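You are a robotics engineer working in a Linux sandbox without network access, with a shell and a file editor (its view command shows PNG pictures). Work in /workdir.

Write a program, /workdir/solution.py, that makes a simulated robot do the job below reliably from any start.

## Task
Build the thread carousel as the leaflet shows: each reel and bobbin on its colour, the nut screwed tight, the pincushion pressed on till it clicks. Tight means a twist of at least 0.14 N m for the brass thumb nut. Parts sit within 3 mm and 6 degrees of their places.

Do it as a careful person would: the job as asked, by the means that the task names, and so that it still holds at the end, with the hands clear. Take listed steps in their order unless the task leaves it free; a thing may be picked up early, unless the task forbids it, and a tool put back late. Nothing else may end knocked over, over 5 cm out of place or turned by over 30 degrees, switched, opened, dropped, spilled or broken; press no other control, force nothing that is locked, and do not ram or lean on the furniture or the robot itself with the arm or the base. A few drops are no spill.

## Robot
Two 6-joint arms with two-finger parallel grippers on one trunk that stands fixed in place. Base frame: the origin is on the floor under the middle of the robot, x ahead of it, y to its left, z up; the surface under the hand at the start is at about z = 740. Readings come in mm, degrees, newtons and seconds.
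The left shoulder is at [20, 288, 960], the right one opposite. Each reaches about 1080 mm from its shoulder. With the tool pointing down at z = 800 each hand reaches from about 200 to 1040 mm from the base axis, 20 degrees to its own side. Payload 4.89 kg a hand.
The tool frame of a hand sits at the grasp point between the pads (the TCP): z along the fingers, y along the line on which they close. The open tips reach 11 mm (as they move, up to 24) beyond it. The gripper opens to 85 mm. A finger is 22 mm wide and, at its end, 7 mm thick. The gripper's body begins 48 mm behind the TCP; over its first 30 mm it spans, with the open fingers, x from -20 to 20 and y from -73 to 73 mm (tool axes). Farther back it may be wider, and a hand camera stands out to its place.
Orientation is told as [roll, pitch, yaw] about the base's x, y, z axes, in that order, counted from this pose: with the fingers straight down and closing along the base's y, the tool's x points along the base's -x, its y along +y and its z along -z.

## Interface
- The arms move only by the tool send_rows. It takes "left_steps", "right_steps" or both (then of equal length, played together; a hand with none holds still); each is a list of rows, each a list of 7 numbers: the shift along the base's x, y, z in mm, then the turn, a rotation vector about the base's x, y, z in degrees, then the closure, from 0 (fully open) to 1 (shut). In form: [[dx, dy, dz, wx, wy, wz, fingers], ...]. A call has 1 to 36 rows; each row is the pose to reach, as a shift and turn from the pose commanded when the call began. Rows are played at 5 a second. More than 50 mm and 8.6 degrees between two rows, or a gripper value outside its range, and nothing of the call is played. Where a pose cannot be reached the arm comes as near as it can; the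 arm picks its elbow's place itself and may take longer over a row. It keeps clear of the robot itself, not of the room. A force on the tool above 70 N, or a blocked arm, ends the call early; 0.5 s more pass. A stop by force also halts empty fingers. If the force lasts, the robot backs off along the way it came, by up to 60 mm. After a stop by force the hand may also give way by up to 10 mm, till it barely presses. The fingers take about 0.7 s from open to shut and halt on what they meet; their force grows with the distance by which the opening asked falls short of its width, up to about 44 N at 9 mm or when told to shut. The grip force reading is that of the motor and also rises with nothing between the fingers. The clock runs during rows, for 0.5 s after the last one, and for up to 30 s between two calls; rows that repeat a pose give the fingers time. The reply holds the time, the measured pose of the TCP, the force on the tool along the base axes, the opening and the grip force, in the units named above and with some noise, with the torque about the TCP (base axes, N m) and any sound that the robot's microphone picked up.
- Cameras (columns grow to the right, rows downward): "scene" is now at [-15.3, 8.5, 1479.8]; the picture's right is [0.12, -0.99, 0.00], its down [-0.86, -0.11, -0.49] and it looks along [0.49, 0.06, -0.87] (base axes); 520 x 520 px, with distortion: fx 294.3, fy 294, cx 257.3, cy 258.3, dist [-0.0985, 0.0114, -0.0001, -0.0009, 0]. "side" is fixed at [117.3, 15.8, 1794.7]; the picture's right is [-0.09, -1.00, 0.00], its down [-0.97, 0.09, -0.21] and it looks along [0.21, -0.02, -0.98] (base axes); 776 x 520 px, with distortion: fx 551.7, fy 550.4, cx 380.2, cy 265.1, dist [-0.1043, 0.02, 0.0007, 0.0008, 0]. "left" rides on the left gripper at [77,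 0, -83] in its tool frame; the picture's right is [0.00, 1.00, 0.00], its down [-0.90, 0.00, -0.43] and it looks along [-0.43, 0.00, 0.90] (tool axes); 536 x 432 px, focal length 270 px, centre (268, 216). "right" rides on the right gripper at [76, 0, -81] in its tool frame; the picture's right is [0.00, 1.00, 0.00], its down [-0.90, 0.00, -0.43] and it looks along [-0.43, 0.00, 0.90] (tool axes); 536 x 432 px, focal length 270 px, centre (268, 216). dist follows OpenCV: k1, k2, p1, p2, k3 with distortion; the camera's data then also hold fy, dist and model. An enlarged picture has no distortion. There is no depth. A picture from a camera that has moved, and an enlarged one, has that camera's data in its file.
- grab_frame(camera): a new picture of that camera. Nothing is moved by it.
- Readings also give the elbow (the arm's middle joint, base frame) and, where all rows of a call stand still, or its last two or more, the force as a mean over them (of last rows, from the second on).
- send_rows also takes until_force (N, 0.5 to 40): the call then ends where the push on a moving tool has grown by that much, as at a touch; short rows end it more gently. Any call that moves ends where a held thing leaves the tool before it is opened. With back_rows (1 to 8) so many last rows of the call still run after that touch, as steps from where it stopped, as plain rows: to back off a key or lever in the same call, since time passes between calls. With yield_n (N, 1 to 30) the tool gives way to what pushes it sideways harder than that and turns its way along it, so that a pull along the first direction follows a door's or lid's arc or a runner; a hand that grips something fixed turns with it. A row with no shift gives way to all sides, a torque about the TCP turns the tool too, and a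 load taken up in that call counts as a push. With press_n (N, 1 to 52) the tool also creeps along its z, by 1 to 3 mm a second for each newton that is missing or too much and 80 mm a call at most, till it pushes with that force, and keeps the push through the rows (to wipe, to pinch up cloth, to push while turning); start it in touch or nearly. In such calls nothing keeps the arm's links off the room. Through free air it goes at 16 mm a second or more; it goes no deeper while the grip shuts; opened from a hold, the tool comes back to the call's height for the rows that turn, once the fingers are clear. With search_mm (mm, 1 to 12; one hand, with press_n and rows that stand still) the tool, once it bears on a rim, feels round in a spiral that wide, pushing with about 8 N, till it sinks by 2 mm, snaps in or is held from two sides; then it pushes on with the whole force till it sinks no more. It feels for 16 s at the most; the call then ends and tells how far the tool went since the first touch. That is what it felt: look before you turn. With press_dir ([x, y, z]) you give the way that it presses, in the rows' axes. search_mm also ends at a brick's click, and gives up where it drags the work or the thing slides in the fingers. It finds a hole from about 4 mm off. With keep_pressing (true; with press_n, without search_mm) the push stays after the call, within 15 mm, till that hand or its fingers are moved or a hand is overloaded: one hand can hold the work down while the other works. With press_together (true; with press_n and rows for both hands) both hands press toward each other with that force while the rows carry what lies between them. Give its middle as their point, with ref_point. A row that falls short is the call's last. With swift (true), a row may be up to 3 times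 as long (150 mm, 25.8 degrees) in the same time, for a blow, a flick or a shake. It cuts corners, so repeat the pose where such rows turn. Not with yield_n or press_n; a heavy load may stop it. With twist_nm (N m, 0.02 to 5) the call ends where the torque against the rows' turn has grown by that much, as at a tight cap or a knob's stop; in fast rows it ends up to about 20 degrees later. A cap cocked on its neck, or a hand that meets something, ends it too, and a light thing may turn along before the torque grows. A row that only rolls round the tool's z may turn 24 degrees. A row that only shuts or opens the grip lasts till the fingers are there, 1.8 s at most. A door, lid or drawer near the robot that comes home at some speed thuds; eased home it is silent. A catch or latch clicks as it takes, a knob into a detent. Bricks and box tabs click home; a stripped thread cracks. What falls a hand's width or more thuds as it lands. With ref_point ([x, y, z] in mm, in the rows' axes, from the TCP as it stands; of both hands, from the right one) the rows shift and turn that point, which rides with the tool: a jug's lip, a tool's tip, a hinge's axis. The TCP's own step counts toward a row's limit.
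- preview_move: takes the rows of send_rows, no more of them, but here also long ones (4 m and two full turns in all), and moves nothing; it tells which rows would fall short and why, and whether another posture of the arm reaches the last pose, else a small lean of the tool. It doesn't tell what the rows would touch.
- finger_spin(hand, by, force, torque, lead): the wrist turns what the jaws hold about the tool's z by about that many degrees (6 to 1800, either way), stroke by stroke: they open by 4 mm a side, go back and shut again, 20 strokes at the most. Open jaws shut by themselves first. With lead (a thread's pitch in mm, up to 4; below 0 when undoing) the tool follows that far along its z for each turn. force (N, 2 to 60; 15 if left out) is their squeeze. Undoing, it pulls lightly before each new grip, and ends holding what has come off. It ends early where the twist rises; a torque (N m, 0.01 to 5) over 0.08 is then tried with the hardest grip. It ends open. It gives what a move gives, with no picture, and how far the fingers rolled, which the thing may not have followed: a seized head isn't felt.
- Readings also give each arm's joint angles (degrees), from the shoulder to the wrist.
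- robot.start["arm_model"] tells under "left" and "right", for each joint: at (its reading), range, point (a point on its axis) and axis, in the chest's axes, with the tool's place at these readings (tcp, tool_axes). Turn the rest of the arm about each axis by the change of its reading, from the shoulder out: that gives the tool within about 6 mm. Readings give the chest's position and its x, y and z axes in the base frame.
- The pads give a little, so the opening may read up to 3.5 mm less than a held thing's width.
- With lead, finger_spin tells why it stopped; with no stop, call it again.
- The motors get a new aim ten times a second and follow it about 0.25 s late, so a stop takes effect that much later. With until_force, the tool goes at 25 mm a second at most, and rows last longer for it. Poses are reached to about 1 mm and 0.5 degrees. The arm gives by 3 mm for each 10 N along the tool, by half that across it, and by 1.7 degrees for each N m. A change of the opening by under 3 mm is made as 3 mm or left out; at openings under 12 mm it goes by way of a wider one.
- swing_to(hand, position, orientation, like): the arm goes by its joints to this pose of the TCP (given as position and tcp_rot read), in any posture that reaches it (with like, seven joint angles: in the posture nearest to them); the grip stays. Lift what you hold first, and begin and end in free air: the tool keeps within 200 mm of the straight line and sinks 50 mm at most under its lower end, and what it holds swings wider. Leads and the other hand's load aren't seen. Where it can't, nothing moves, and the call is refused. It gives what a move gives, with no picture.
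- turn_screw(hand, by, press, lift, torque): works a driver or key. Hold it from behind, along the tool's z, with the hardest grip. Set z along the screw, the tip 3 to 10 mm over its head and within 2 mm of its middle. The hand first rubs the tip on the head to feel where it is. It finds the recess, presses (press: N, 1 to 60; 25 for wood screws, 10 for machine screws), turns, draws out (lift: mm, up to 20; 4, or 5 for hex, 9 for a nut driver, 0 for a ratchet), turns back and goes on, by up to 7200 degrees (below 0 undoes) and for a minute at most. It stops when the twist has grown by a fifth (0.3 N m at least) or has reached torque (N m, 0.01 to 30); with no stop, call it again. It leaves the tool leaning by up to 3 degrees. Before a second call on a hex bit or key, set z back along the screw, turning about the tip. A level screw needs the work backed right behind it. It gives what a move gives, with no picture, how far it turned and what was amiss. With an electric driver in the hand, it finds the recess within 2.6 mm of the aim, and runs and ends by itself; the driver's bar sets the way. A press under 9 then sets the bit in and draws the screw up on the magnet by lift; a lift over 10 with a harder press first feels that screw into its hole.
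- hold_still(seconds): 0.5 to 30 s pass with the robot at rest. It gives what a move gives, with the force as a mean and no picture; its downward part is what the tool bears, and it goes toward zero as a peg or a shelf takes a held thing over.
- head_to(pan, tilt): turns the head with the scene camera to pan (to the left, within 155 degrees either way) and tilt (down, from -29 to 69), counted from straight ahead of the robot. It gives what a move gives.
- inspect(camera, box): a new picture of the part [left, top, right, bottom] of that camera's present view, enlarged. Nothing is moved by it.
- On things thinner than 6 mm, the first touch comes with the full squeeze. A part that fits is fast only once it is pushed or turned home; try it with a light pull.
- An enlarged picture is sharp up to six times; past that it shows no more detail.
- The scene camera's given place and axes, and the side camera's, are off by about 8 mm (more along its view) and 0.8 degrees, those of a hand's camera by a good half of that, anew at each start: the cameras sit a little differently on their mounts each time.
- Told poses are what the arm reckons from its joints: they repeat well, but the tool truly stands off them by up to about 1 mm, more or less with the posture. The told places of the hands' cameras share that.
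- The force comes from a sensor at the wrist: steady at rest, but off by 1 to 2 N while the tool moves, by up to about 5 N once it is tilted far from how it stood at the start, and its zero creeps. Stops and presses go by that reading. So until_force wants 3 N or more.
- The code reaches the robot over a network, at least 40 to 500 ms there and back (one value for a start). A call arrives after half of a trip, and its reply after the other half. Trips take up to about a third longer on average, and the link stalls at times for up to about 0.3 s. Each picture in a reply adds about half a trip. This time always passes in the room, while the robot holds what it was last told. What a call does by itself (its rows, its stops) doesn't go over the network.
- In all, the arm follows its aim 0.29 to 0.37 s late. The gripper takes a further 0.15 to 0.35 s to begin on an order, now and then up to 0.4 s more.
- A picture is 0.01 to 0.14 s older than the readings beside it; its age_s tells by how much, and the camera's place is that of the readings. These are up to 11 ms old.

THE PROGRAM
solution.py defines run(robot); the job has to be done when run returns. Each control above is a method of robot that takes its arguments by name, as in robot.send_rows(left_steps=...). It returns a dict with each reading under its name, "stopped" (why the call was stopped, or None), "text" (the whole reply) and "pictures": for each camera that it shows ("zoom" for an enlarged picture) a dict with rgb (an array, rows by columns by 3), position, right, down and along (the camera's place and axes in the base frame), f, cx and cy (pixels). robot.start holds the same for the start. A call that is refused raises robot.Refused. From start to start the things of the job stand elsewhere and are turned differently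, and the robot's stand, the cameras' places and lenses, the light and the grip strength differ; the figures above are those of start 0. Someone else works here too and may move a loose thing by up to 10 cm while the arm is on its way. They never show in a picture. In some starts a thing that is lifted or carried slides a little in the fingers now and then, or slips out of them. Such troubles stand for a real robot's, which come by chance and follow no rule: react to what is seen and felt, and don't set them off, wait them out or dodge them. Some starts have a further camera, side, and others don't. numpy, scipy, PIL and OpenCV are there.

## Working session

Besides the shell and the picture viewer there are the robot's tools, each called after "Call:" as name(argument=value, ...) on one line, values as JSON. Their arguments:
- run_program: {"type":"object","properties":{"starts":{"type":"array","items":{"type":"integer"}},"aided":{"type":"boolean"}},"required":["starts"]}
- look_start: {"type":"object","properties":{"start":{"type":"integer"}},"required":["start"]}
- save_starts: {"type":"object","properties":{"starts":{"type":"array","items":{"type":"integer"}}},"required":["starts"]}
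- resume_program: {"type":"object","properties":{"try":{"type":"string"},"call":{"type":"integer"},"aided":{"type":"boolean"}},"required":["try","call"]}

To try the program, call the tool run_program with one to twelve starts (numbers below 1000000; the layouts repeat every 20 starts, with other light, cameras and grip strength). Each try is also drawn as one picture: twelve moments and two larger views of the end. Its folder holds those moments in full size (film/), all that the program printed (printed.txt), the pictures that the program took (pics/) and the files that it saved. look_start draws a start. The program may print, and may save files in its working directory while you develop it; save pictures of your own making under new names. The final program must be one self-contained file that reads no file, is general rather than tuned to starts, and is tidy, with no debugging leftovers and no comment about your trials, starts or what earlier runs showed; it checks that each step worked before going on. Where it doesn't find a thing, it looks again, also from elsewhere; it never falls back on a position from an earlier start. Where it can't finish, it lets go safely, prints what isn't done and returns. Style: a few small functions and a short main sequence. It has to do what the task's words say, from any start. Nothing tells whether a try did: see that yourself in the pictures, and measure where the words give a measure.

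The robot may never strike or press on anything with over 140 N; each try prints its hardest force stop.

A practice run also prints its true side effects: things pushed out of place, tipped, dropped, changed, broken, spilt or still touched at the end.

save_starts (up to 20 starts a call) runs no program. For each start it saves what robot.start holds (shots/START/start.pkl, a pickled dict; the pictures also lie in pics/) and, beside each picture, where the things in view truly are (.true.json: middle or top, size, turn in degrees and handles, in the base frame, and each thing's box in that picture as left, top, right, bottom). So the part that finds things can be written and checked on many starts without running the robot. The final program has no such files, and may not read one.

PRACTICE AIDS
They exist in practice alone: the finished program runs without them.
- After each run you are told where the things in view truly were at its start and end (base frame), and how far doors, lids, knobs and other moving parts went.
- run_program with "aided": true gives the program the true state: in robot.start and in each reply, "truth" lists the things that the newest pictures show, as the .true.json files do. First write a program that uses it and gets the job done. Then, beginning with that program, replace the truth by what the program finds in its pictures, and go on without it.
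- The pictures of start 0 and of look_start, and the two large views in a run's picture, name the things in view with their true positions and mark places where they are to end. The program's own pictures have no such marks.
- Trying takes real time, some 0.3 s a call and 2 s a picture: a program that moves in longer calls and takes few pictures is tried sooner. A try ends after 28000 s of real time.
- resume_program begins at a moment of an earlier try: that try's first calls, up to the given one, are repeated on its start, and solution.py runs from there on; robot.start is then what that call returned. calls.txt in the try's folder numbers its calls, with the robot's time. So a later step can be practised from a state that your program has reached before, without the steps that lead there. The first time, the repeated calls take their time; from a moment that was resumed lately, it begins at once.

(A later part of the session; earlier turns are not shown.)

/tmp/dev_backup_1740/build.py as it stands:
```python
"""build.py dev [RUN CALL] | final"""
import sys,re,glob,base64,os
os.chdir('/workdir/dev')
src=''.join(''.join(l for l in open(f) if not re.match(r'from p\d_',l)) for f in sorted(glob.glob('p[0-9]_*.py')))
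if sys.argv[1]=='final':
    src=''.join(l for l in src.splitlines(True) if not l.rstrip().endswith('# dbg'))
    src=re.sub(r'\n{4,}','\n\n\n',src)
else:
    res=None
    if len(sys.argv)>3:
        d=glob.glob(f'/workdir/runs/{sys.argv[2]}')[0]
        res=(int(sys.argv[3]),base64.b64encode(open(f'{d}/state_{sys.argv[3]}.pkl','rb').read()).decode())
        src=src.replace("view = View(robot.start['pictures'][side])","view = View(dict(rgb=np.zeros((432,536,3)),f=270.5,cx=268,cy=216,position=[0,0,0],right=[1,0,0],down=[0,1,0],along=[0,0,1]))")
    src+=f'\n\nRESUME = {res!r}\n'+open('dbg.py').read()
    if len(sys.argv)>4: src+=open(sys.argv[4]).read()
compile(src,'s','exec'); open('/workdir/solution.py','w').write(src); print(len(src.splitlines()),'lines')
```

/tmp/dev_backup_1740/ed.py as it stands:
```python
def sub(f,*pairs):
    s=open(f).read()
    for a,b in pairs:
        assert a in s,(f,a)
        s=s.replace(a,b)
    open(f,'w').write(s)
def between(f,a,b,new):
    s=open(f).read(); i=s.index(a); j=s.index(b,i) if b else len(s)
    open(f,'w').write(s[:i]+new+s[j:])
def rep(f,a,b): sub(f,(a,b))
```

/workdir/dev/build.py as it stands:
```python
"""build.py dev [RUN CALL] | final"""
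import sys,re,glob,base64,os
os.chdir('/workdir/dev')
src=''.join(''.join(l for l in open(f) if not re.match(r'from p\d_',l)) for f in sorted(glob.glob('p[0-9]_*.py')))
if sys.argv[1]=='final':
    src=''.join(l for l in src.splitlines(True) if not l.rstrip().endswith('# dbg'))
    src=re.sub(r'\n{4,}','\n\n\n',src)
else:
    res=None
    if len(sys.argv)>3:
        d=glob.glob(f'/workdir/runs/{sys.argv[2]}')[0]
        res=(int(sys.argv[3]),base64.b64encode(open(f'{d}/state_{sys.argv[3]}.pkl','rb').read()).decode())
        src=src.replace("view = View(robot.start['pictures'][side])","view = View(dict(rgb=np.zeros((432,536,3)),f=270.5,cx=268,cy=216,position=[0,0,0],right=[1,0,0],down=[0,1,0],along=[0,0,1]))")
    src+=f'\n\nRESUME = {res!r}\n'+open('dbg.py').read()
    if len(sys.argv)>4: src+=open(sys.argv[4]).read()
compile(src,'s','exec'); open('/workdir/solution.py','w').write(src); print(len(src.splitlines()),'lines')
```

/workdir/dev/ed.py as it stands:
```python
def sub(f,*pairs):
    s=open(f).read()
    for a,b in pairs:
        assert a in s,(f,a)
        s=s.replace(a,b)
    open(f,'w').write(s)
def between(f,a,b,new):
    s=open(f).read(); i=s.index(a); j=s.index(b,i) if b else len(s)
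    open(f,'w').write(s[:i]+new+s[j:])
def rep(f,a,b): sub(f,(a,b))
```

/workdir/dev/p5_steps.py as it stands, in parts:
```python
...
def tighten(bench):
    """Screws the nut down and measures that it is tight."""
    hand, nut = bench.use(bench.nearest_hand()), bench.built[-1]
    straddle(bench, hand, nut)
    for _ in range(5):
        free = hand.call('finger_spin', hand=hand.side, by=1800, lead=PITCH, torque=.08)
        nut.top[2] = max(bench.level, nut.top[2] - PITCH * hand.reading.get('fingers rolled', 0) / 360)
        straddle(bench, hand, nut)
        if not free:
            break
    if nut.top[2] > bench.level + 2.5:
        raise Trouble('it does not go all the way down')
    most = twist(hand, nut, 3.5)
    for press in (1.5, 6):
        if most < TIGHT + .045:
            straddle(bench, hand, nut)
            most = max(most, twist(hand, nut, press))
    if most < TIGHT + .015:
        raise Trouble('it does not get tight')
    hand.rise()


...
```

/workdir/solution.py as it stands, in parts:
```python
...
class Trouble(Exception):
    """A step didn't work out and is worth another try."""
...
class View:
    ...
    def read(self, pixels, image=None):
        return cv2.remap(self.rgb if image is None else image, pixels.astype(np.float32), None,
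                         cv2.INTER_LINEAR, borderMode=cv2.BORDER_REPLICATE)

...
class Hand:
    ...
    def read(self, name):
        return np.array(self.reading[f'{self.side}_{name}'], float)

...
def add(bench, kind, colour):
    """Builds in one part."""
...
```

View /workdir/runs/026_start57/film.png

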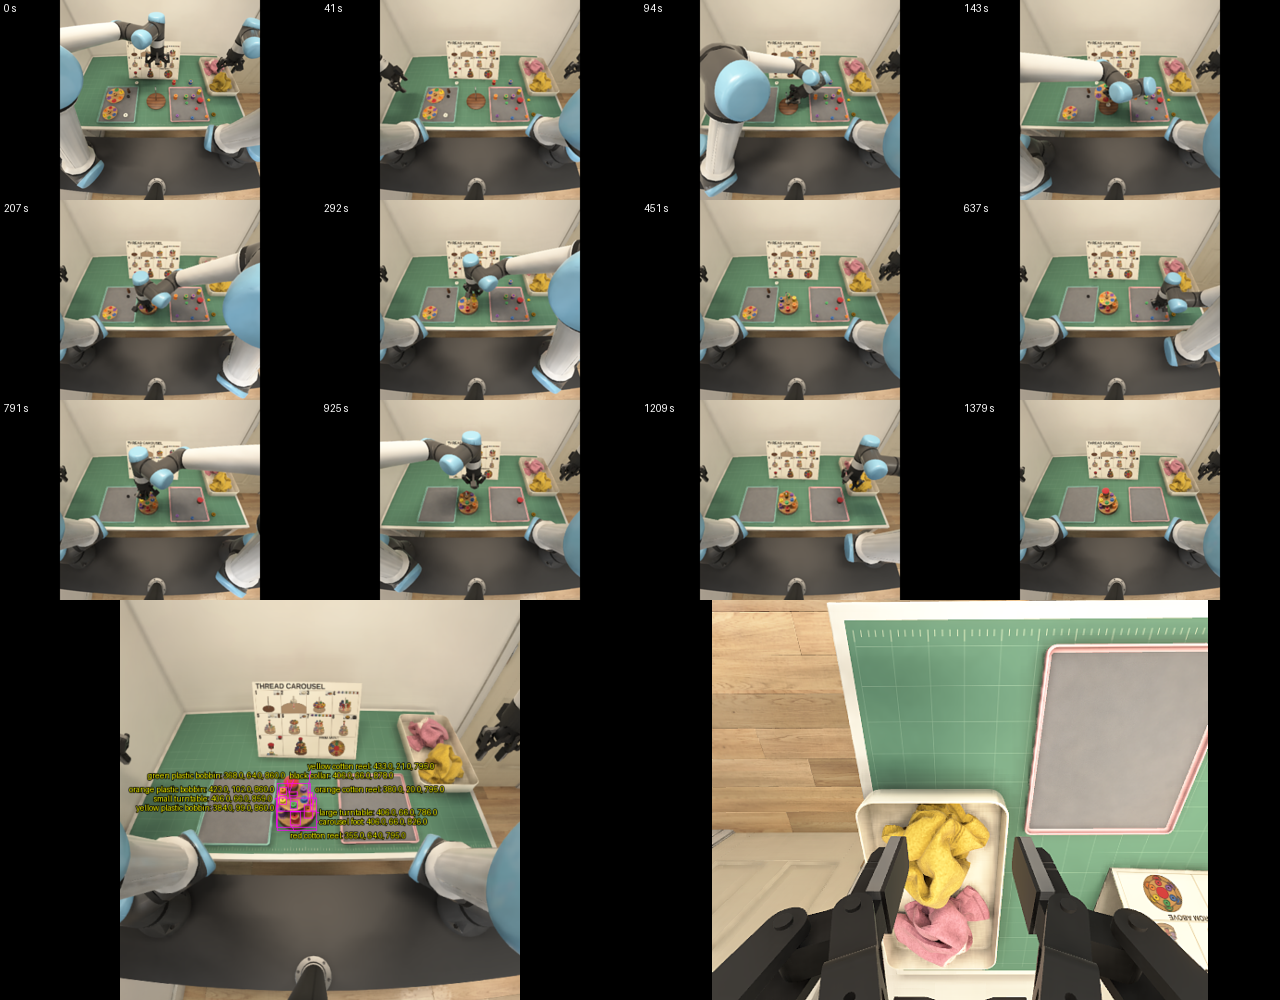

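View /workdir/runs/026_start62/film.png

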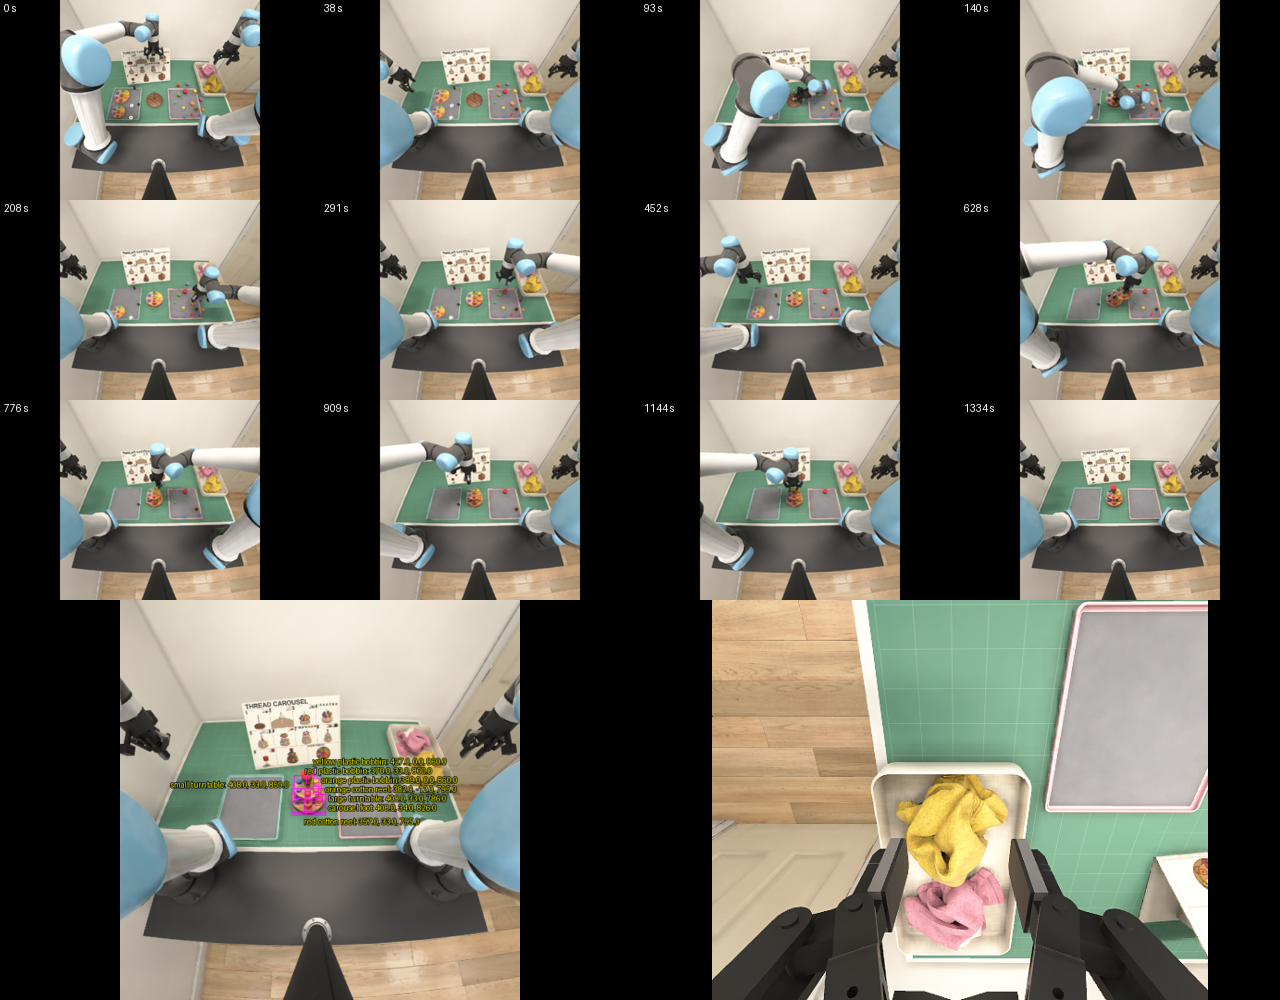

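```bash
cd /workdir; awk '$1>1195 && $1<1380' runs/026_start57/log.txt | grep -v "   pic" | cut -c1-230 | head -110
```

```text
1197.6   move left [406.33  65.99 980.05] -44.75 0.07 err [ 0.17  0.01 -0.35] [-0.1  -0.07 -0.15] F [1.1 0.1 1.3] w 38.4 
1197.6 SAVE 575
1197.6 STEP the pincushion
1197.6    choose left 0.06 30.39 [406.6   65.84 963.81] -40.0 0.0
1197.6    choose left 0.06 29.37 [409.09  63.76 966.25] -40.0 20.0
1197.6    choose left 0.06 29.06 [404.11  67.93 966.25] -40.0 -20.0
1197.6    choose right 0.0 30.39 [406.6   65.84 963.81] 0.0 0.0
1197.6    choose right 0.0 29.37 [409.85  65.84 966.25] 0.0 20.0
1197.6    choose right 0.0 29.06 [403.35  65.84 966.25] 0.0 -20.0
1197.6    choose right 0.0 99.0 [ 439.9  -316.14  776.54] 0.0 0
1197.6   FETCH right
1197.6    choose right 0.0 99.0 [ 516.56 -315.99  980.  ] 0.0 0
1202.4   move left [ 400.   513.9 1060. ] 0 0 err [-0.3 -0.1 -0.7] [ 0.  -0.2 -0.2] F [1.9 0.  1.4] w 38.4 
1204.6   move right [ 516.56 -315.99  980.  ] 0.0 0 err [0.34 0.69 0.4 ] [0.1 0.  0. ] F [ 0.4 -0.4  0. ] w 53.2 
1204.6    spot 22.5 [(0.86, array([ 0.07, -0.1 ,  0.  ]))]
1204.6    fit [ 440.23 -315.75  772.74] [0.33 0.39 0.01] 0.43
1204.6    choose right 0.0 30.39 [406.6   65.84 963.81] 0.0 0.0
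1204.6    choose right 0.0 29.37 [409.85  65.84 966.25] 0.0 20.0
1204.6    choose right 0.0 29.06 [403.35  65.84 966.25] 0.0 -20.0
1204.6    choose right 0.6 99.0 [ 440.23 -315.75  776.55] -50.0 0
1208.7   move right [ 440.23 -315.75  948.  ] -50.0 0 err [-0.83  0.15  0.  ] [ 0.1  0.  -0.3] F [0.1 0.1 0.1] w 53.2 
1215.9   move right [ 440.23 -315.75  816.55] -50.0 0 err [ 0.37 -0.05  0.15] [ 0.1  0.  -0.3] F [0.4 0.1 0.2] w 53.2 
1215.9    spot 22.5 [(0.71, array([ 0.11, -1.02,  0.  ])), (0.49, array([-3.92,  3.05,  0.  ]))]
1215.9    fit [ 440.23 -316.9   772.78] [ 0.01 -1.15  0.04] 0.61
1218.0   move right [ 440.23 -316.9   797.59] -50.0 0 err [-0.13  0.2   0.21] [0.1 0.  0.2] F [ 0.1  0.1 -0.1] w 53.2 
1220.8   move right [ 440.23 -316.9   776.59] -50.0 0 err [ 0.07  0.4  -0.39] [0.1 0.1 0.2] F [0.4 0.  0. ] w 53.2 
1223.8   move right [ 440.28 -316.76  788.51] -49.93 0.04 err [ 0.12  0.16 -0.01] [0.1  0.06 0.13] F [ 0.1  0.1 -0.9] w 44.4 
1225.8   move right [ 440.3  -316.72  980.04] -49.9 0.05 err [-0.9  -0.38  0.36] [0.   0.05 0.1 ] F [-0.2  0.4 -0.8] w 44.0 
1225.8    hold pincushion 0.5 [0.07 0.03 4.01] moved [0.27 0.42 0.29] [ 0.74 -0.26  0.01] [-0.68  0.4 ] 0.7
1225.8    choose right 0.0 30.52 [406.56  65.65 964.01] -50.0 0.84
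1225.8    choose right 0.0 30.52 [406.56  65.65 964.01] -50.0 0.84
1229.7   move right [386.55   8.6  964.01] -50.0 0.84 err [ 0.25 -0.    0.29] [ 0.   -0.24  0.1 ] F [0.1 0.1 0.1] w 44.0 
1229.7    tip [(0.71, array([-1.11,  0.14,  0.  ])), (0.51, array([-1.83,  0.16,  0.  ]))]
1231.6   move right [466.21  75.45 964.01] -50.0 0.84 err [ 0.19 -0.25 -0.51] [-0.1   0.06  0.1 ] F [-0.3  0.1 -0.5] w 44.0 
1231.6    tip [(0.71, array([-1.51, -0.07,  0.  ])), (0.22, array([-0.13,  0.91,  0.  ]))]
1231.6    tip fit [405.08  66.02 913.59] [-1.52  0.17  0.59] 0.97
1233.4   move right [405.04  65.82 964.59] -50.0 0.84 err [ 0.16 -0.32  0.01] [-0.1   0.06  0.1 ] F [ 0.9  0.3 -0.3] w 44.0 
1234.6   move right [405.04  65.82 956.59] -50.0 0.84 err [ 0.06 -0.42 -0.39] [-0.1   0.06  0.1 ] F [ 0.2  0.3 -0.3] w 44.0 
1234.6    hold pincushion 0.5 [0.11 0.12 4.14] moved [0.04 0.09 0.14] [0.16 0.27 0.  ] [0.01 0.15] 0.66
1236.3   move right [405.1   65.81 948.73] -50.0 1.01 err [ 0.1  -0.21  0.47] [-0.1  -0.11  0.1 ] F [ 0.1  0.3 -0.1] w 44.0 
1238.8   move right [405.1   65.81 938.73] -50.0 1.01 err [ 0.2  -0.41  3.87] [-0.1  -0.11  0.1 ] F [-0.1  0.   0.7] w 44.0 STOP
1238.8 MISSED
1240.7   move right [405.3  65.4 948.6] -49.9 0.9 err [ 0.  -0.1  0.2] [-0.1  0.  -0.5] F [ 0.6  0.1 -0.8] w 44.0 
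1241.9   move right [404.2   66.88 956.73] -50.0 1.01 err [-0.2   0.52  0.67] [-0.1  -0.11 -0.4 ] F [ 0.3  0.3 -0.8] w 44.0 
1241.9    hold pincushion 0.5 [-0.62  0.44  2.52] moved [-0.73  0.32 -1.62] [-5.06 -3.66  0.25] [ 0.42 -6.08] 0.71
1243.9   move right [402.01  66.32 947.  ] -50.0 -4.06 err [-0.01  0.58  0.2 ] [-0.1   0.16  0.  ] F [ 0.4  0.1 -0.6] w 44.0 
1246.1   move right [402.01  66.32 937.  ] -50.0 -4.06 err [0.29 0.18 4.9 ] [-0.2   0.16  0.  ] F [ 0.9 -0.3  0.2] w 44.0 STOP
1246.1 MISSED
1247.3   move right [402.3  66.5 947.9] -50.0 -3.9 err [-0.1 -0.1 -0.2] [ 0.2 -0.3  0. ] F [ 0.4  0.1 -0.7] w 44.0 
1248.5   move right [403.81  64.17 955.  ] -50.0 -4.06 err [-1.01  0.13  0.1 ] [ 0.2  -0.14  0.  ] F [-0.1  0.2 -1.1] w 44.0 
1248.5    hold pincushion 0.5 [-0.61 -0.08  2.74] moved [ 0.01 -0.52  0.22] [ 0.76 -0.6  -0.01] [-3.99 -2.18] 0.71
1250.3   move right [404.01  64.3  947.22] -50.0 -3.31 err [-0.01  0.2  -0.22] [ 0.1  -0.19  0.  ] F [ 0.4  0.1 -0.6] w 44.0 
1252.5   move right [404.01  64.3  937.22] -50.0 -3.31 err [-0.41  0.7   4.28] [ 0.1  -0.09  0.  ] F [-0.5  0.7 -1. ] w 44.0 STOP
1252.5 MISSED
1253.7   move right [403.6  65.  947.5] -50.0 -3.4 err [ 0.1 -0.1  0.4] [ 0.1 -0.1  0. ] F [ 0.2 -0.1 -1.1] w 44.0 
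1254.9   move right [403.59  66.69 955.22] -50.0 -3.31 err [-0.19 -1.09  0.48] [-0.2   0.11  0.  ] F [ 0.2  0.1 -1.1] w 44.0 
1254.9    hold pincushion 0.5 [-0.55 -0.34  2.71] moved [ 0.06 -0.25 -0.03] [-0.08 -0.56  0.05] [-3.42 -3.11] 0.7
1256.7   move right [403.62  66.64 947.17] -50.0 -3.38 err [-0.42 -0.64  0.23] [-0.2   0.18  0.  ] F [ 0.1 -0.1 -0.4] w 44.0 
1259.6   move right [403.62  66.64 937.17] -50.0 -3.38 err [ 0.08 -0.74  0.63] [ 0.2  -0.12  0.  ] F [-0.3 -0.4 -0.3] w 44.0 STOP
1259.6 MISSED
1260.8   move right [403.7  65.9 943.8] -50.0 -3.5 err [-0.2  0.   0.2] [0.2 0.  0. ] F [ 0.5 -0.1 -1. ] w 44.0 
1262.0   move right [402.66  64.01 955.17] -50.0 -3.38 err [-0.26 -0.31  0.03] [-0.2   0.28  0.  ] F [ 0.1  0.3 -0.9] w 44.0 
1262.0    hold pincushion 0.5 [-0.66 -0.28  2.75] moved [-0.11  0.06  0.04] [-0.13 -0.58  0.06] [-3.71 -3.66] 0.74
1263.8   move right [402.33  63.88 947.17] -50.0 -3.52 err [ 0.17 -0.08 -0.07] [-0.2   0.32  0.  ] F [-0.1 -0.2 -0.3] w 44.0 
1266.3   move right [402.33  63.88 937.17] -50.0 -3.52 err [0.57 1.02 3.83] [0.2  0.02 0.  ] F [ 1.7  0.6 -1.3] w 44.0 STOP
1266.3 MISSED
1267.5   move right [402.9  64.9 947. ] -50.0 -3.5 err [-0.6 -1.1  0.7] [-0.5  0.   0. ] F [ 0.5  0.3 -1.3] w 44.0 
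1268.7   move right [401.43  64.96 955.17] -50.0 -3.52 err [-1.03 -0.46  0.73] [-0.5   0.02  0.  ] F [ 0.4  0.1 -0.8] w 44.0 
1268.7    hold pincushion 0.5 [-0.59 -0.44  2.77] moved [ 0.08 -0.17  0.02] [ 0.3  -0.49  0.03] [-4.31 -3.25] 0.72
1270.4   move right [401.44  64.85 947.18] -50.0 -3.22 err [-0.14 -0.75  0.22] [-0.2   0.12  0.  ] F [ 0.   0.1 -0.4] w 44.0 
1272.6   move right [401.44  64.85 937.18] -50.0 -3.22 err [-0.14 -0.35  5.32] [-0.2   0.12  0.  ] F [ 0.4 -0.2  0. ] w 44.0 STOP
1272.6 MISSED
1273.8   move right [401.3  64.5 948.5] -50.0 -3.1 err [-0.1 -0.1 -0.1] [ 0.2 -0.4  0. ] F [ 0.3  0.  -0.9] w 44.0 
1275.0   move right [404.2   65.33 955.18] -50.0 -3.22 err [ 0.2  -0.33  0.02] [ 0.2  -0.28  0.  ] F [ 0.1  0.  -1.1] w 44.0 
1275.0    hold pincushion 0.5 [-0.57 -0.43  2.69] moved [ 0.02  0.01 -0.07] [-0.29  0.8  -0.06] [-4.05 -3.4 ] 0.72
1276.8   move right [404.48  65.56 947.14] -50.0 -3.5 err [-0.18 -0.36  0.46] [0.2 0.  0. ] F [ 0.3  0.  -0.1] w 44.0 
1279.0   move right [404.48  65.56 937.14] -50.0 -3.5 err [-0.38 -0.06  4.46] [0.1 0.  0. ] F [-0.5  0.  -0.5] w 44.0 STOP
1279.0 MISSED
1280.2   move right [404.1  65.5 947.6] -50.0 -3.5 err [-0.1  0.   0.6] [0.2 0.  0. ] F [ 0.   0.2 -0.9] w 44.0 
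1280.2 TROUBLE the pincushion its hole does not go over the tip
1280.2    choose right 0.0 99.0 [ 400.18 -408.46  769.55] -50.0 -3.5
1284.5   move right [ 400.18 -408.46  948.  ] -50.0 -3.5 err [0.02 0.36 0.5 ] [-0.2  0.   0. ] F [ 0.2  0.3 -0.6] w 44.0 
1293.1   move right [ 400.18 -408.46  781.55] -50.0 -3.5 err [ 0.72 -0.14  0.45] [-0.2  0.   0. ] F [ 0.4 -0.3 -0.4] w 44.0 
1295.6   move right [ 400.18 -408.46  764.55] -50.0 -3.5 err [ 0.52 -0.14  7.15] [-0.2  0.   0. ] F [0.5 0.  0.5] w 44.0 STOP
1298.6   move right [ 400.68 -408.58  793.7 ] -50.0 -3.5 err [-0.78  0.68 -0.1 ] [ 0.2 -0.3  0. ] F [ 0.   0.1 -1.2] w 53.2 
1300.6   move right [ 400.52 -408.44  982.85] -50.0 -3.56 err [-0.22  0.64  0.25] [ 0.2  -0.24 -0.  ] F [ 0.3  0.2 -0.9] w 53.2 
1300.6    choose left 0.0 56.82 [476.9   70.06 980.  ] 0.0 0
1303.1   move right [ 400.  -476.1 1060. ] 0 0 err [-0.1 -0.2  0.4] [0.  0.2 0.1] F [ 0.1  0.3 -0.3] w 53.2 
1306.3   move left [476.9   70.06 980.  ] 0.0 0 err [ 0.1  -0.16 -0.9 ] [ 0.2 -0.2 -0.2] F [ 2.1 -0.3  1.4] w 38.4 
1306.3    carousel [array([406.87,  67.13, 853.5 ]), array([448.96, 175.7 , 853.5 ]), array([527.9 ,  68.04, 853.5 ]), array([446.7 ,  68.79, 853.5 ])]
1306.3    choose left 0.0 30.39 [406.87  67.13 963.81] 0.0 0.0
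1306.3    choose left 0.0 29.37 [410.12  67.13 966.25] 0.0 20.0
1306.3    choose left 0.0 29.06 [403.62  67.13 966.25] 0.0 -20.0
1306.3    choose right 0.0 30.39 [406.87  67.13 963.81] 0.0 0.0
1306.3    choose right 0.0 29.37 [410.12  67.13 966.25] 0.0 20.0
1306.3    choose right 0.0 29.06 [403.62  67.13 966.25] 0.0 -20.0
1306.3    choose right 0.0 99.0 [ 400.83 -409.44  770.81] 0.0 0
1306.3   FETCH right
1306.3    choose right 0.0 99.0 [ 477.5 -409.3  980. ] 0.0 0
1311.6   move left [ 400.   513.9 1060. ] 0 0 err [-0.2  0.  -0.3] [ 0.  -0.2 -0.2] F [ 1.8 -0.8  1.6] w 38.4 
1313.4   move right [ 477.5 -409.3  980. ] 0.0 0 err [-0.8 -0.2  0.1] [0.  0.2 0. ] F [ 0.  -0.1  0. ] w 53.2 
1313.4    spot 22.5 [(0.75, array([-0.22,  1.09,  0.  ])), (0.41, array([ 2.28, -4.  ,  0.  ]))]
1313.4    fit [ 400.29 -408.99  767.01] [-0.54  0.46  0.01] 0.38
1313.4    choose right 0.0 30.39 [406.87  67.13 963.81] 0.0 0.0
1313.4    choose right 0.0 29.37 [410.12  67.13 966.25] 0.0 20.0
1313.4    choose right 0.0 29.06 [403.62  67.13 966.25] 0.0 -20.0
1313.4    choose right 0.0 99.0 [ 400.29 -408.99  770.81] 0.0 0
1316.5   move right [ 400.29 -408.99  948.  ] 0.0 0 err [-0.19  0.09  0.  ] [0.1 0.  0.1] F [-0.1  0.  -0.1] w 53.2 
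1323.9   move right [ 400.29 -408.99  810.81] 0.0 0 err [-0.19 -0.01  0.59] [0.1 0.  0.1] F [ 0.  -0.1  0. ] w 53.2 
1323.9    spot 22.5 [(0.73, array([1.13, 0.55, 0.  ])), (0.32, array([-4.87, -0.38,  0.  ]))]
```

```bash
cd /workdir; awk '$1>495 && $1<590' runs/026_start62/log.txt | grep -v "   pic" | cut -c1-200 | head -70; grep -n -E "carousel|tip fit|STEP" runs/026_start57/log.txt | head -20 | cut -c1-160
```

```text
 496.2   move left [407.06  30.61 869.74] -70.0 -0.02 err [ 0.24  0.59 -0.14] [ 0.   -0.08  0.1 ] F [-0.8 -0.1  0.6] w 22.1 
 496.2    seated 22 21.86
 499.1   move left [407.14  30.82 885.69] -69.96 -0.05 err [ 0.36 -0.02 -0.29] [ 0.   -0.05  0.06] F [-0.1  0.4  0.1] w 30.1 
 500.6   move left [407.22  30.82 980.05] -69.95 -0.06 err [-0.42  0.18  0.15] [ 0.   -0.04  0.05] F [ 0.   0.2 -0.3] w 30.1 
 500.6    spot 11 [(0.43, array([0.18, 0.51, 0.  ])), (0.18, array([ 1.72, -3.53,  0.  ]))]
 500.6    fit [407.44  31.13 835.46] [ 0.22  0.34 -0.54] 0.75
 500.6 SAVE 286
 500.6 STEP the ring
 500.6    choose left 0.0 22.8 [407.22  30.79 958.55] -70.0 0.0
 500.6    choose left 0.0 22.22 [408.53  27.17 960.9 ] -70.0 20.0
 500.6    choose left 0.0 22.09 [405.9  34.4 960.9] -70.0 -20.0
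 500.6    choose left 4.0 27.0 [245.35 211.39 772.22] -70.0 20
 500.6    choose right 0.0 22.8 [407.22  30.79 958.55] 0.0 0.0
 500.6    choose right 0.0 22.2 [411.06  30.79 960.9 ] 0.0 20.0
 500.6    choose right 0.0 22.28 [403.37  30.79 960.9 ] 0.0 -20.0
 500.6    choose right 0.0 22.35 [244.03 215.01 769.88] 0.0 0
 500.6   FETCH left
 500.6    choose left 0.0 99.0 [273.3  144.65 980.  ] -70.0 0
 504.6   move left [273.3  144.65 980.  ] -70.0 0 err [-0.3   0.05 -0.3 ] [ 0.  -0.2  0.1] F [-0.2 -0.3 -0.1] w 38.1 
 504.6    spot 15 [(0.8, array([-0.13, -0.04,  0.  ])), (0.19, array([9.78, 4.04, 0.  ]))]
 504.6    fit [243.95 215.05 754.35] [-0.08  0.04  0.02] 0.97
 504.6    choose left 0.0 22.8 [407.22  30.79 958.55] -70.0 0.0
 504.6    choose left 0.0 22.22 [408.53  27.17 960.9 ] -70.0 20.0
 504.6    choose left 0.0 22.09 [405.9  34.4 960.9] -70.0 -20.0
 504.6    choose left 30.65 20.29 [247.79 215.05 772.24] 0.0 20
 509.1   move left [247.79 215.05 948.  ] 0.0 20 err [ 0.01 -0.15  0.  ] [ 0.2  0.  -0.1] F [ 0.4  1.3 -0.1] w 38.1 
 516.7   move left [247.79 215.05 802.24] 0.0 20 err [-0.09  0.25  0.36] [ 0.2  0.  -0.1] F [ 0.8  0.8 -0.4] w 38.1 
 516.7    spot 15 [(0.71, array([0.42, 0.34, 0.  ]))]
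 516.7    fit [244.33 215.34 754.61] [0.38 0.3  0.26] 0.97
 518.6   move left [248.18 215.34 783.51] 0.0 20 err [ 0.32 -0.34  0.19] [-0.3  0.  -0.3] F [ 0.8  0.8 -0.1] w 38.1 
 520.5   move left [248.18 215.34 772.51] 0.0 20 err [0.52 0.06 0.19] [-0.3  0.  -0.3] F [ 0.8  1.4 -0.6] w 38.1 
 523.4   move left [248.36 215.36 784.6 ] -0.11 20.0 err [ 0.14 -0.26 -0.6 ] [ 0.2  -0.    0.01] F [ 0.1  1.2 -0.3] w 29.6 
 525.5   move left [248.39 215.31 996.  ] -0.11 20.0 err [-0.29  0.29  0.1 ] [0.1  0.2  0.01] F [ 0.9  0.7 -0.5] w 29.6 
 525.5    hold ring 0.5 [-3.29  0.05 21.36] moved [-1.18  0.03  2.77] [-0.04  0.59 -0.01] [0.24 0.21] 0.95
 525.5    choose left 0.0 25.44 [411.41  30.79 964.2 ] 0.0 19.96
 525.5    choose left 0.0 25.44 [411.41  30.79 964.2 ] 0.0 19.96
 527.5 TEXT 299 send_rows ['heard: thud', 'stopped in row 3 (left hand): the held thing left the tool; the commanded pose is now the measured one']
 527.5   move left [442.39 -21.21 964.2 ] 0.0 19.96 err [-127.59  155.11   32.1 ] [ 0.2   0.24 -0.1 ] F [ 0.9  1.1 -0.4] w 18.9 STOP
 527.5 LOST
 527.5    spot 15 [(0.16, array([-3.75, -1.49,  0.  ])), (0.15, array([ 1.3 , -3.84,  0.  ]))]
 530.1   move left [407.22  30.79 980.  ] 49.9 0 err [-0.42  0.11 -0.5 ] [-0.2  0.   0. ] F [-0.1  0.6  0.6] w 18.9 
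 530.1    spot 15 [(0.29, array([-1.76, -2.15,  0.  ])), (0.12, array([1.42, 2.34, 0.  ]))]
 534.0   move left [407.22  30.79 980.  ] -50.1 0 err [-0.52  0.21 -0.3 ] [ 0.  -0.1  0.1] F [-0.3 -0.1 -0.1] w 18.9 
 534.0    spot 15 [(0.21, array([-2.05,  3.19,  0.  ])), (0.16, array([ 1.43, -1.02,  0.  ]))]
 534.0 TROUBLE the ring it does not show in its place
 534.0    choose left 0.12 61.12 [467.74 -15.51 980.  ] -40.0 0
 535.5   move left [467.74 -15.51 980.  ] -40.0 0 err [ 0.06  0.41 -0.1 ] [ 0.   0.  -0.2] F [-0.3 -0.5  0.5] w 18.9 
 535.5    carousel [array([407.4 ,  30.37, 776.  ])]
 538.5   move left [367.03 310.25 993.01] 0 13.5 err [-0.33 -0.05  0.19] [-0.1  0.2  0.1] F [0.5 0.2 0. ] w 85.1 
 541.8   move left [370.67 182.62 990.  ] 75 -12.5 err [ 0.13  0.18 -0.1 ] [ 0.3 -0.1  0.1] F [-0.7  0.9  0.2] w 85.1 
 545.0   move left [418.53 310.25 981.22] 0 0 err [-0.13  0.55 -0.42] [-0.1  0.3  0. ] F [ 0.   0.3 -0.1] w 85.1 
 548.2   move left [377.55 432.61 990.  ] -75 -12.5 err [-0.35 -0.11  0.3 ] [0.3 0.1 0. ] F [-0.3 -0.2  0.6] w 85.1 
 548.2    part small turntable None [294.81 327.1  770.52] 0 0 180.5 [2.24 0.49]
 548.2    part collar None [361.95 166.31 756.15] 32 0.12 0.0 [ 2.19  4.   70.36]
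 548.2    part ring None [257.93 179.49 754.27] 34 0.16 0.0 [  1.85   3.   208.48]
 548.2    choose left 0.06 22.8 [407.4   30.37 958.55] -80.0 0.0
 548.2    choose left 0.06 22.2 [408.07  26.58 960.9 ] -80.0 20.0
 548.2    choose left 0.06 22.28 [406.74  34.16 960.9 ] -80.0 -20.0
 548.2    choose left 0.12 35.92 [257.93 179.49 769.83] -80.0 0
 548.2    choose right 0.0 22.8 [407.4   30.37 958.55] 0.0 0.0
 548.2    choose right 0.0 22.2 [411.25  30.37 960.9 ] 0.0 20.0
 548.2    choose right 0.0 22.28 [403.56  30.37 960.9 ] 0.0 -20.0
 548.2    choose right 0.0 40.06 [257.93 179.49 769.83] 0.0 0
 548.2   FETCH left
 548.2    choose left 0.06 99.0 [274.54 105.12 980.  ] -80.0 0
 555.8   move left [274.54 105.12 980.  ] -80.0 0 err [-0.04 -0.02 -0.1 ] [-0.1 -0.1  0. ] F [-0.2  0.5  0.2] w 38.1 
 555.8    spot 15 [(0.83, array([-0.  , -0.06,  0.  ])), (0.21, array([-8.06, -7.44,  0.  ]))]
 555.8    fit [258.04 179.51 754.3 ] [0.11 0.02 0.03] 1.0
 555.8    choose left 0.0 22.8 [407.4   30.37 958.55] -80.0 0.0
 555.8    choose left 0.0 22.2 [408.07  26.58 960.9 ] -80.0 20.0
1:   0.0 STEP finding the parts
48:  48.7    carousel [array([407.16,  64.75, 758.  ])]
52:  50.5    carousel [array([408.33,  63.9 , 758.  ])]
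54:  50.5 STEP the ring
90:  81.8    tip fit [406.4   64.65 912.41] [-1.93  0.75 -0.59] 0.97
106: 103.8 STEP the large turntable
140: 134.8    tip fit [406.21  64.11 912.68] [-0.19 -0.54 -0.32] 0.9
156: 156.8 STEP the red reel
214: 210.2 STEP the orange reel
271: 256.3 STEP the yellow reel
327: 303.8 STEP the green reel
384: 350.7 STEP the blue reel
440: 398.3 STEP the purple reel
496: 445.2 STEP the spacer
535: 478.0    tip fit [406.53  64.86 912.14] [ 0.32  0.75 -0.86] 0.9
550: 494.9 STEP the ring
588: 529.0    tip fit [406.61  64.95 912.22] [ 0.07  0.09 -0.78] 0.64
603: 544.7 STEP the small turntable
641: 586.5    tip fit [406.59  64.86 912.26] [-0.02 -0.09 -0.74] 0.94
658: 616.3 STEP the red bobbin
```

```bash
cd /workdir; python3 dev/build.py final; python3 - <<'E'
import ast,re,collections
src=open('/workdir/solution.py').read(); t=ast.parse(src)
words=collections.Counter(re.findall(r'[A-Za-z_]\w*',src))
names=set()
for n in ast.walk(t):
    if isinstance(n,(ast.FunctionDef,ast.ClassDef)): names.add(n.name)
    if isinstance(n,ast.Import): names|={(a.asname or a.name) for a in n.names}
    if isinstance(n,ast.ImportFrom): names|={(a.asname or a.name) for a in n.names}
    if isinstance(n,ast.Name) and isinstance(n.ctx,ast.Store): names.add(n.id)
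    if isinstance(n,ast.Attribute) and isinstance(n.ctx,ast.Store): names.add(n.attr)
    if isinstance(n,ast.arg): names.add(n.arg)
print('once:',[n for n in names if words[n]<2])
# unused locals / args per function
for f in ast.walk(t):
    if isinstance(f,ast.FunctionDef):
        st={n.id for n in ast.walk(f) if isinstance(n,ast.Name) and isinstance(n.ctx,ast.Store)}|{a.arg for a in f.args.args}
        ld={n.id for n in ast.walk(f) if isinstance(n,ast.Name) and isinstance(n.ctx,ast.Load)}
        if st-ld-{'_','self'}: print(f.name,st-ld-{'_','self'})
print(sorted(((f.end_lineno-f.lineno+1,f.name) for f in ast.walk(t) if isinstance(f,ast.FunctionDef)),reverse=True)[:12])
import builtins
defined=names|set(dir(builtins))|{h.name for h in ast.walk(t) if isinstance(h,ast.ExceptHandler)}|{a.arg for f in ast.walk(t) if isinstance(f,(ast.FunctionDef,ast.Lambda)) for a in [f.args.vararg,f.args.kwarg] if a}
print('undefined',{n.id for n in ast.walk(t) if isinstance(n,ast.Name) and n.id not in defined})
E
grep -n -i -E "dbg|log\(|truth|pickle|open\(|start ?[0-9]|trial|print" solution.py; sed -n 1,30p solution.py; tail -60 solution.py
```

```text
1409 lines
once: ['run']
[(23, 'calibrate'), (22, 'find_parts'), (20, 'tighten'), (20, 'survey'), (19, 'stand_up'), (19, 'refine'), (19, 'outline'), (18, 'find_peg'), (18, 'find_carousel'), (17, 'press_home'), (17, 'get_bearings'), (17, 'find_tip')]
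undefined set()
207:    image = np.log(cv2.medianBlur(image.astype(np.uint8), 5).astype(np.float32) + 20)
1386:            print(f'{name}: {trouble}')
1409:    print('Not done: ' + ', '.join(name for name, *_ in steps) if steps else 'The carousel is built.')
"""Builds the thread carousel in the leaflet's order, guided by the hand cameras and the wrist force.

Lengths are in mm, angles in degrees. A pose is (TCP position, yaw, tilt); a positive tilt raises
the camera's side of the hand. A part's place is the middle of its top face.
"""
from collections import namedtuple
from dataclasses import dataclass, replace

import cv2
import numpy as np
from scipy.ndimage import gaussian_filter1d, label, maximum_filter
from scipy.optimize import least_squares, linear_sum_assignment
from scipy.spatial.transform import Rotation

UP = np.array([0., 0., 1.])
TABLE = 740.        # height of the mat
TRAY_FLOOR = 5.     # height of a tray's floor over the mat
RIM = TABLE + 13    # height of a tray's rim
TIP = TABLE + 173   # height of the spindle's tip
TRAVEL = TIP + 67   # TCP height at which anything held clears the spindle
WRIST = 242.        # from the TCP back to the arm's wrist
PITCH = 1.25        # of the spindle's thread
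DOME = 9.           # height of the pincushion's crown over its widest ring
TIGHT = .14         # the twist that the nut needs, in N m

# depth: how far the fingertips go below the top face; circles: radii of the edges on that face, of
# which the first lies lower by chamfer or is rounded by bulge; arcs: (radius, depth) of edges that
# show on the near side. A turntable is known by its hub, the pincushion by its widest ring.
Shape = namedtuple('Shape', 'radius height depth circles arcs chamfer bulge', defaults=[(), 0, 0])
KINDS = {
    if top is None:
        raise Trouble('the pincushion is no longer where it was')
    hand.grip(0)
    if hand.feel(Pose(top + reach + 6 * UP, yaw, 0), 5):
        hand.feel(Pose(top + reach - 8 * UP, yaw, 0))
    for force in (28, 42):
        hand.send([hand.aim] * 10, press_n=force)
        if any(sound in each.heard for sound in ('snap', 'click') for each in bench.hands):
            return hand.rise()
    raise Trouble('it does not click')


# ---------------------------------------------------------------- the job

def release(bench):
    """Sets down whatever is held and raises the hands."""
    for hand in bench.hands:
        if hand.part and hand.holding():
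            set_down(bench, bench.use(hand), bench.source)
        elif hand.holding():
            hand.grip(min(85, hand.read('grip_width') + 8))
        hand.part = None
        hand.move(aloft(hand.pose))


def persist(bench, name, step, *arguments):
    """Runs a step till it works, with empty hands and a new look at the carousel after each mishap."""
    for attempt in range(7):
        try:
            if attempt:
                release(bench)
            if attempt and bench.mat:
                bench.find_carousel()
            step(bench, *arguments)
            return True
        except Trouble as trouble:
            print(f'{name}: {trouble}')
    return False


def adding(kind, colours=(None,)):
    return [(f'the {colour} {kind}' if colour else f'the {kind}', add, kind, colour) for colour in colours]


STEPS = [('finding the parts', Bench.get_bearings),
         *adding('ring'), *adding('large turntable'), *adding('reel', COLOURS),
         *adding('spacer'), *adding('ring'), *adding('small turntable'), *adding('bobbin', COLOURS),
         *adding('collar'), *adding('nut'), ('tightening the nut', tighten),
         *adding('pincushion'), ('pressing the pincushion home', press_home)]


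def run(robot):
    bench = Bench(robot)
    steps = list(STEPS)
    while steps and persist(bench, *steps[0]):
        steps.pop(0)
    persist(bench, 'letting go', release)
    for hand in bench.hands:
        bench.park(hand)
    print('Not done: ' + ', '.join(name for name, *_ in steps) if steps else 'The carousel is built.')
```

```bash
cd /workdir; ls runs/026_start60 | grep -v state_ | head -20; tail -30 runs/026_start60/calls.txt | cut -c1-200; cat runs/02[046]_start*/log.txt | grep -o "heard: [a-z]*" | sort | uniq -c; grep -h "TEXT" runs/02[046]_start*/log.txt | grep -E "snap|click|crack" | cut -c1-110 | awk '{print $1}' | sort -n | head -3; ls runs/026_start60/pics | tail -8; du -sh runs; df -h /workdir | tail -1
```

```text
calls.txt
film
film.png
log.txt
pics
printed.txt
solution.py
v
584 1170.0 s send_rows
585 1171.4 s send_rows
586 1172.9 s send_rows
587 1174.9 s send_rows
588 1175.0 s inspect
589 1178.7 s send_rows
590 1178.8 s inspect
591 1180.4 s send_rows
592 1180.5 s inspect
593 1182.3 s send_rows
594 1183.5 s send_rows
595 1183.6 s inspect
596 1185.1 s send_rows
597 1187.9 s send_rows
598 1189.0 s send_rows
599 1190.4 s send_rows
600 1191.8 s send_rows
601 1193.3 s send_rows
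602 1194.5 s send_rows
603 1194.6 s inspect
604 1198.5 s send_rows
605 1201.7 s send_rows
606 1201.8 s inspect
607 1203.5 s send_rows
608 1205.2 s send_rows
609 1207.0 s send_rows
610 1209.7 s send_rows
611 1210.9 s send_rows
612 1212.1 s send_rows
613 1215.3 s send_rows
     68 heard: snap
      3 heard: thud
      2 heard: thudheard
1015.3
1019.0
1025.4
648_zoom.json
648_zoom.png
651_zoom.json
651_zoom.png
659_zoom.json
659_zoom.png
662_zoom.json
662_zoom.png
6.5G	runs
/dev/vda        252G  8.1G   74G  10% /
```

```bash
cd /workdir/dev; python3 - <<'E'
from ed import rep
rep('p5_steps.py','''        raise Trouble('it does not get tight')
''','''        raise Trouble('it does not get tight')
    print(f'The nut holds a twist of {most:.2f} N m.')
''')
E
cd ..; python3 dev/build.py final; cp solution.py dev/final_a.txt; md5sum solution.py
```

```text
1410 lines
c8bf5971300dcd5025cfb621a668c4ad  solution.py
```

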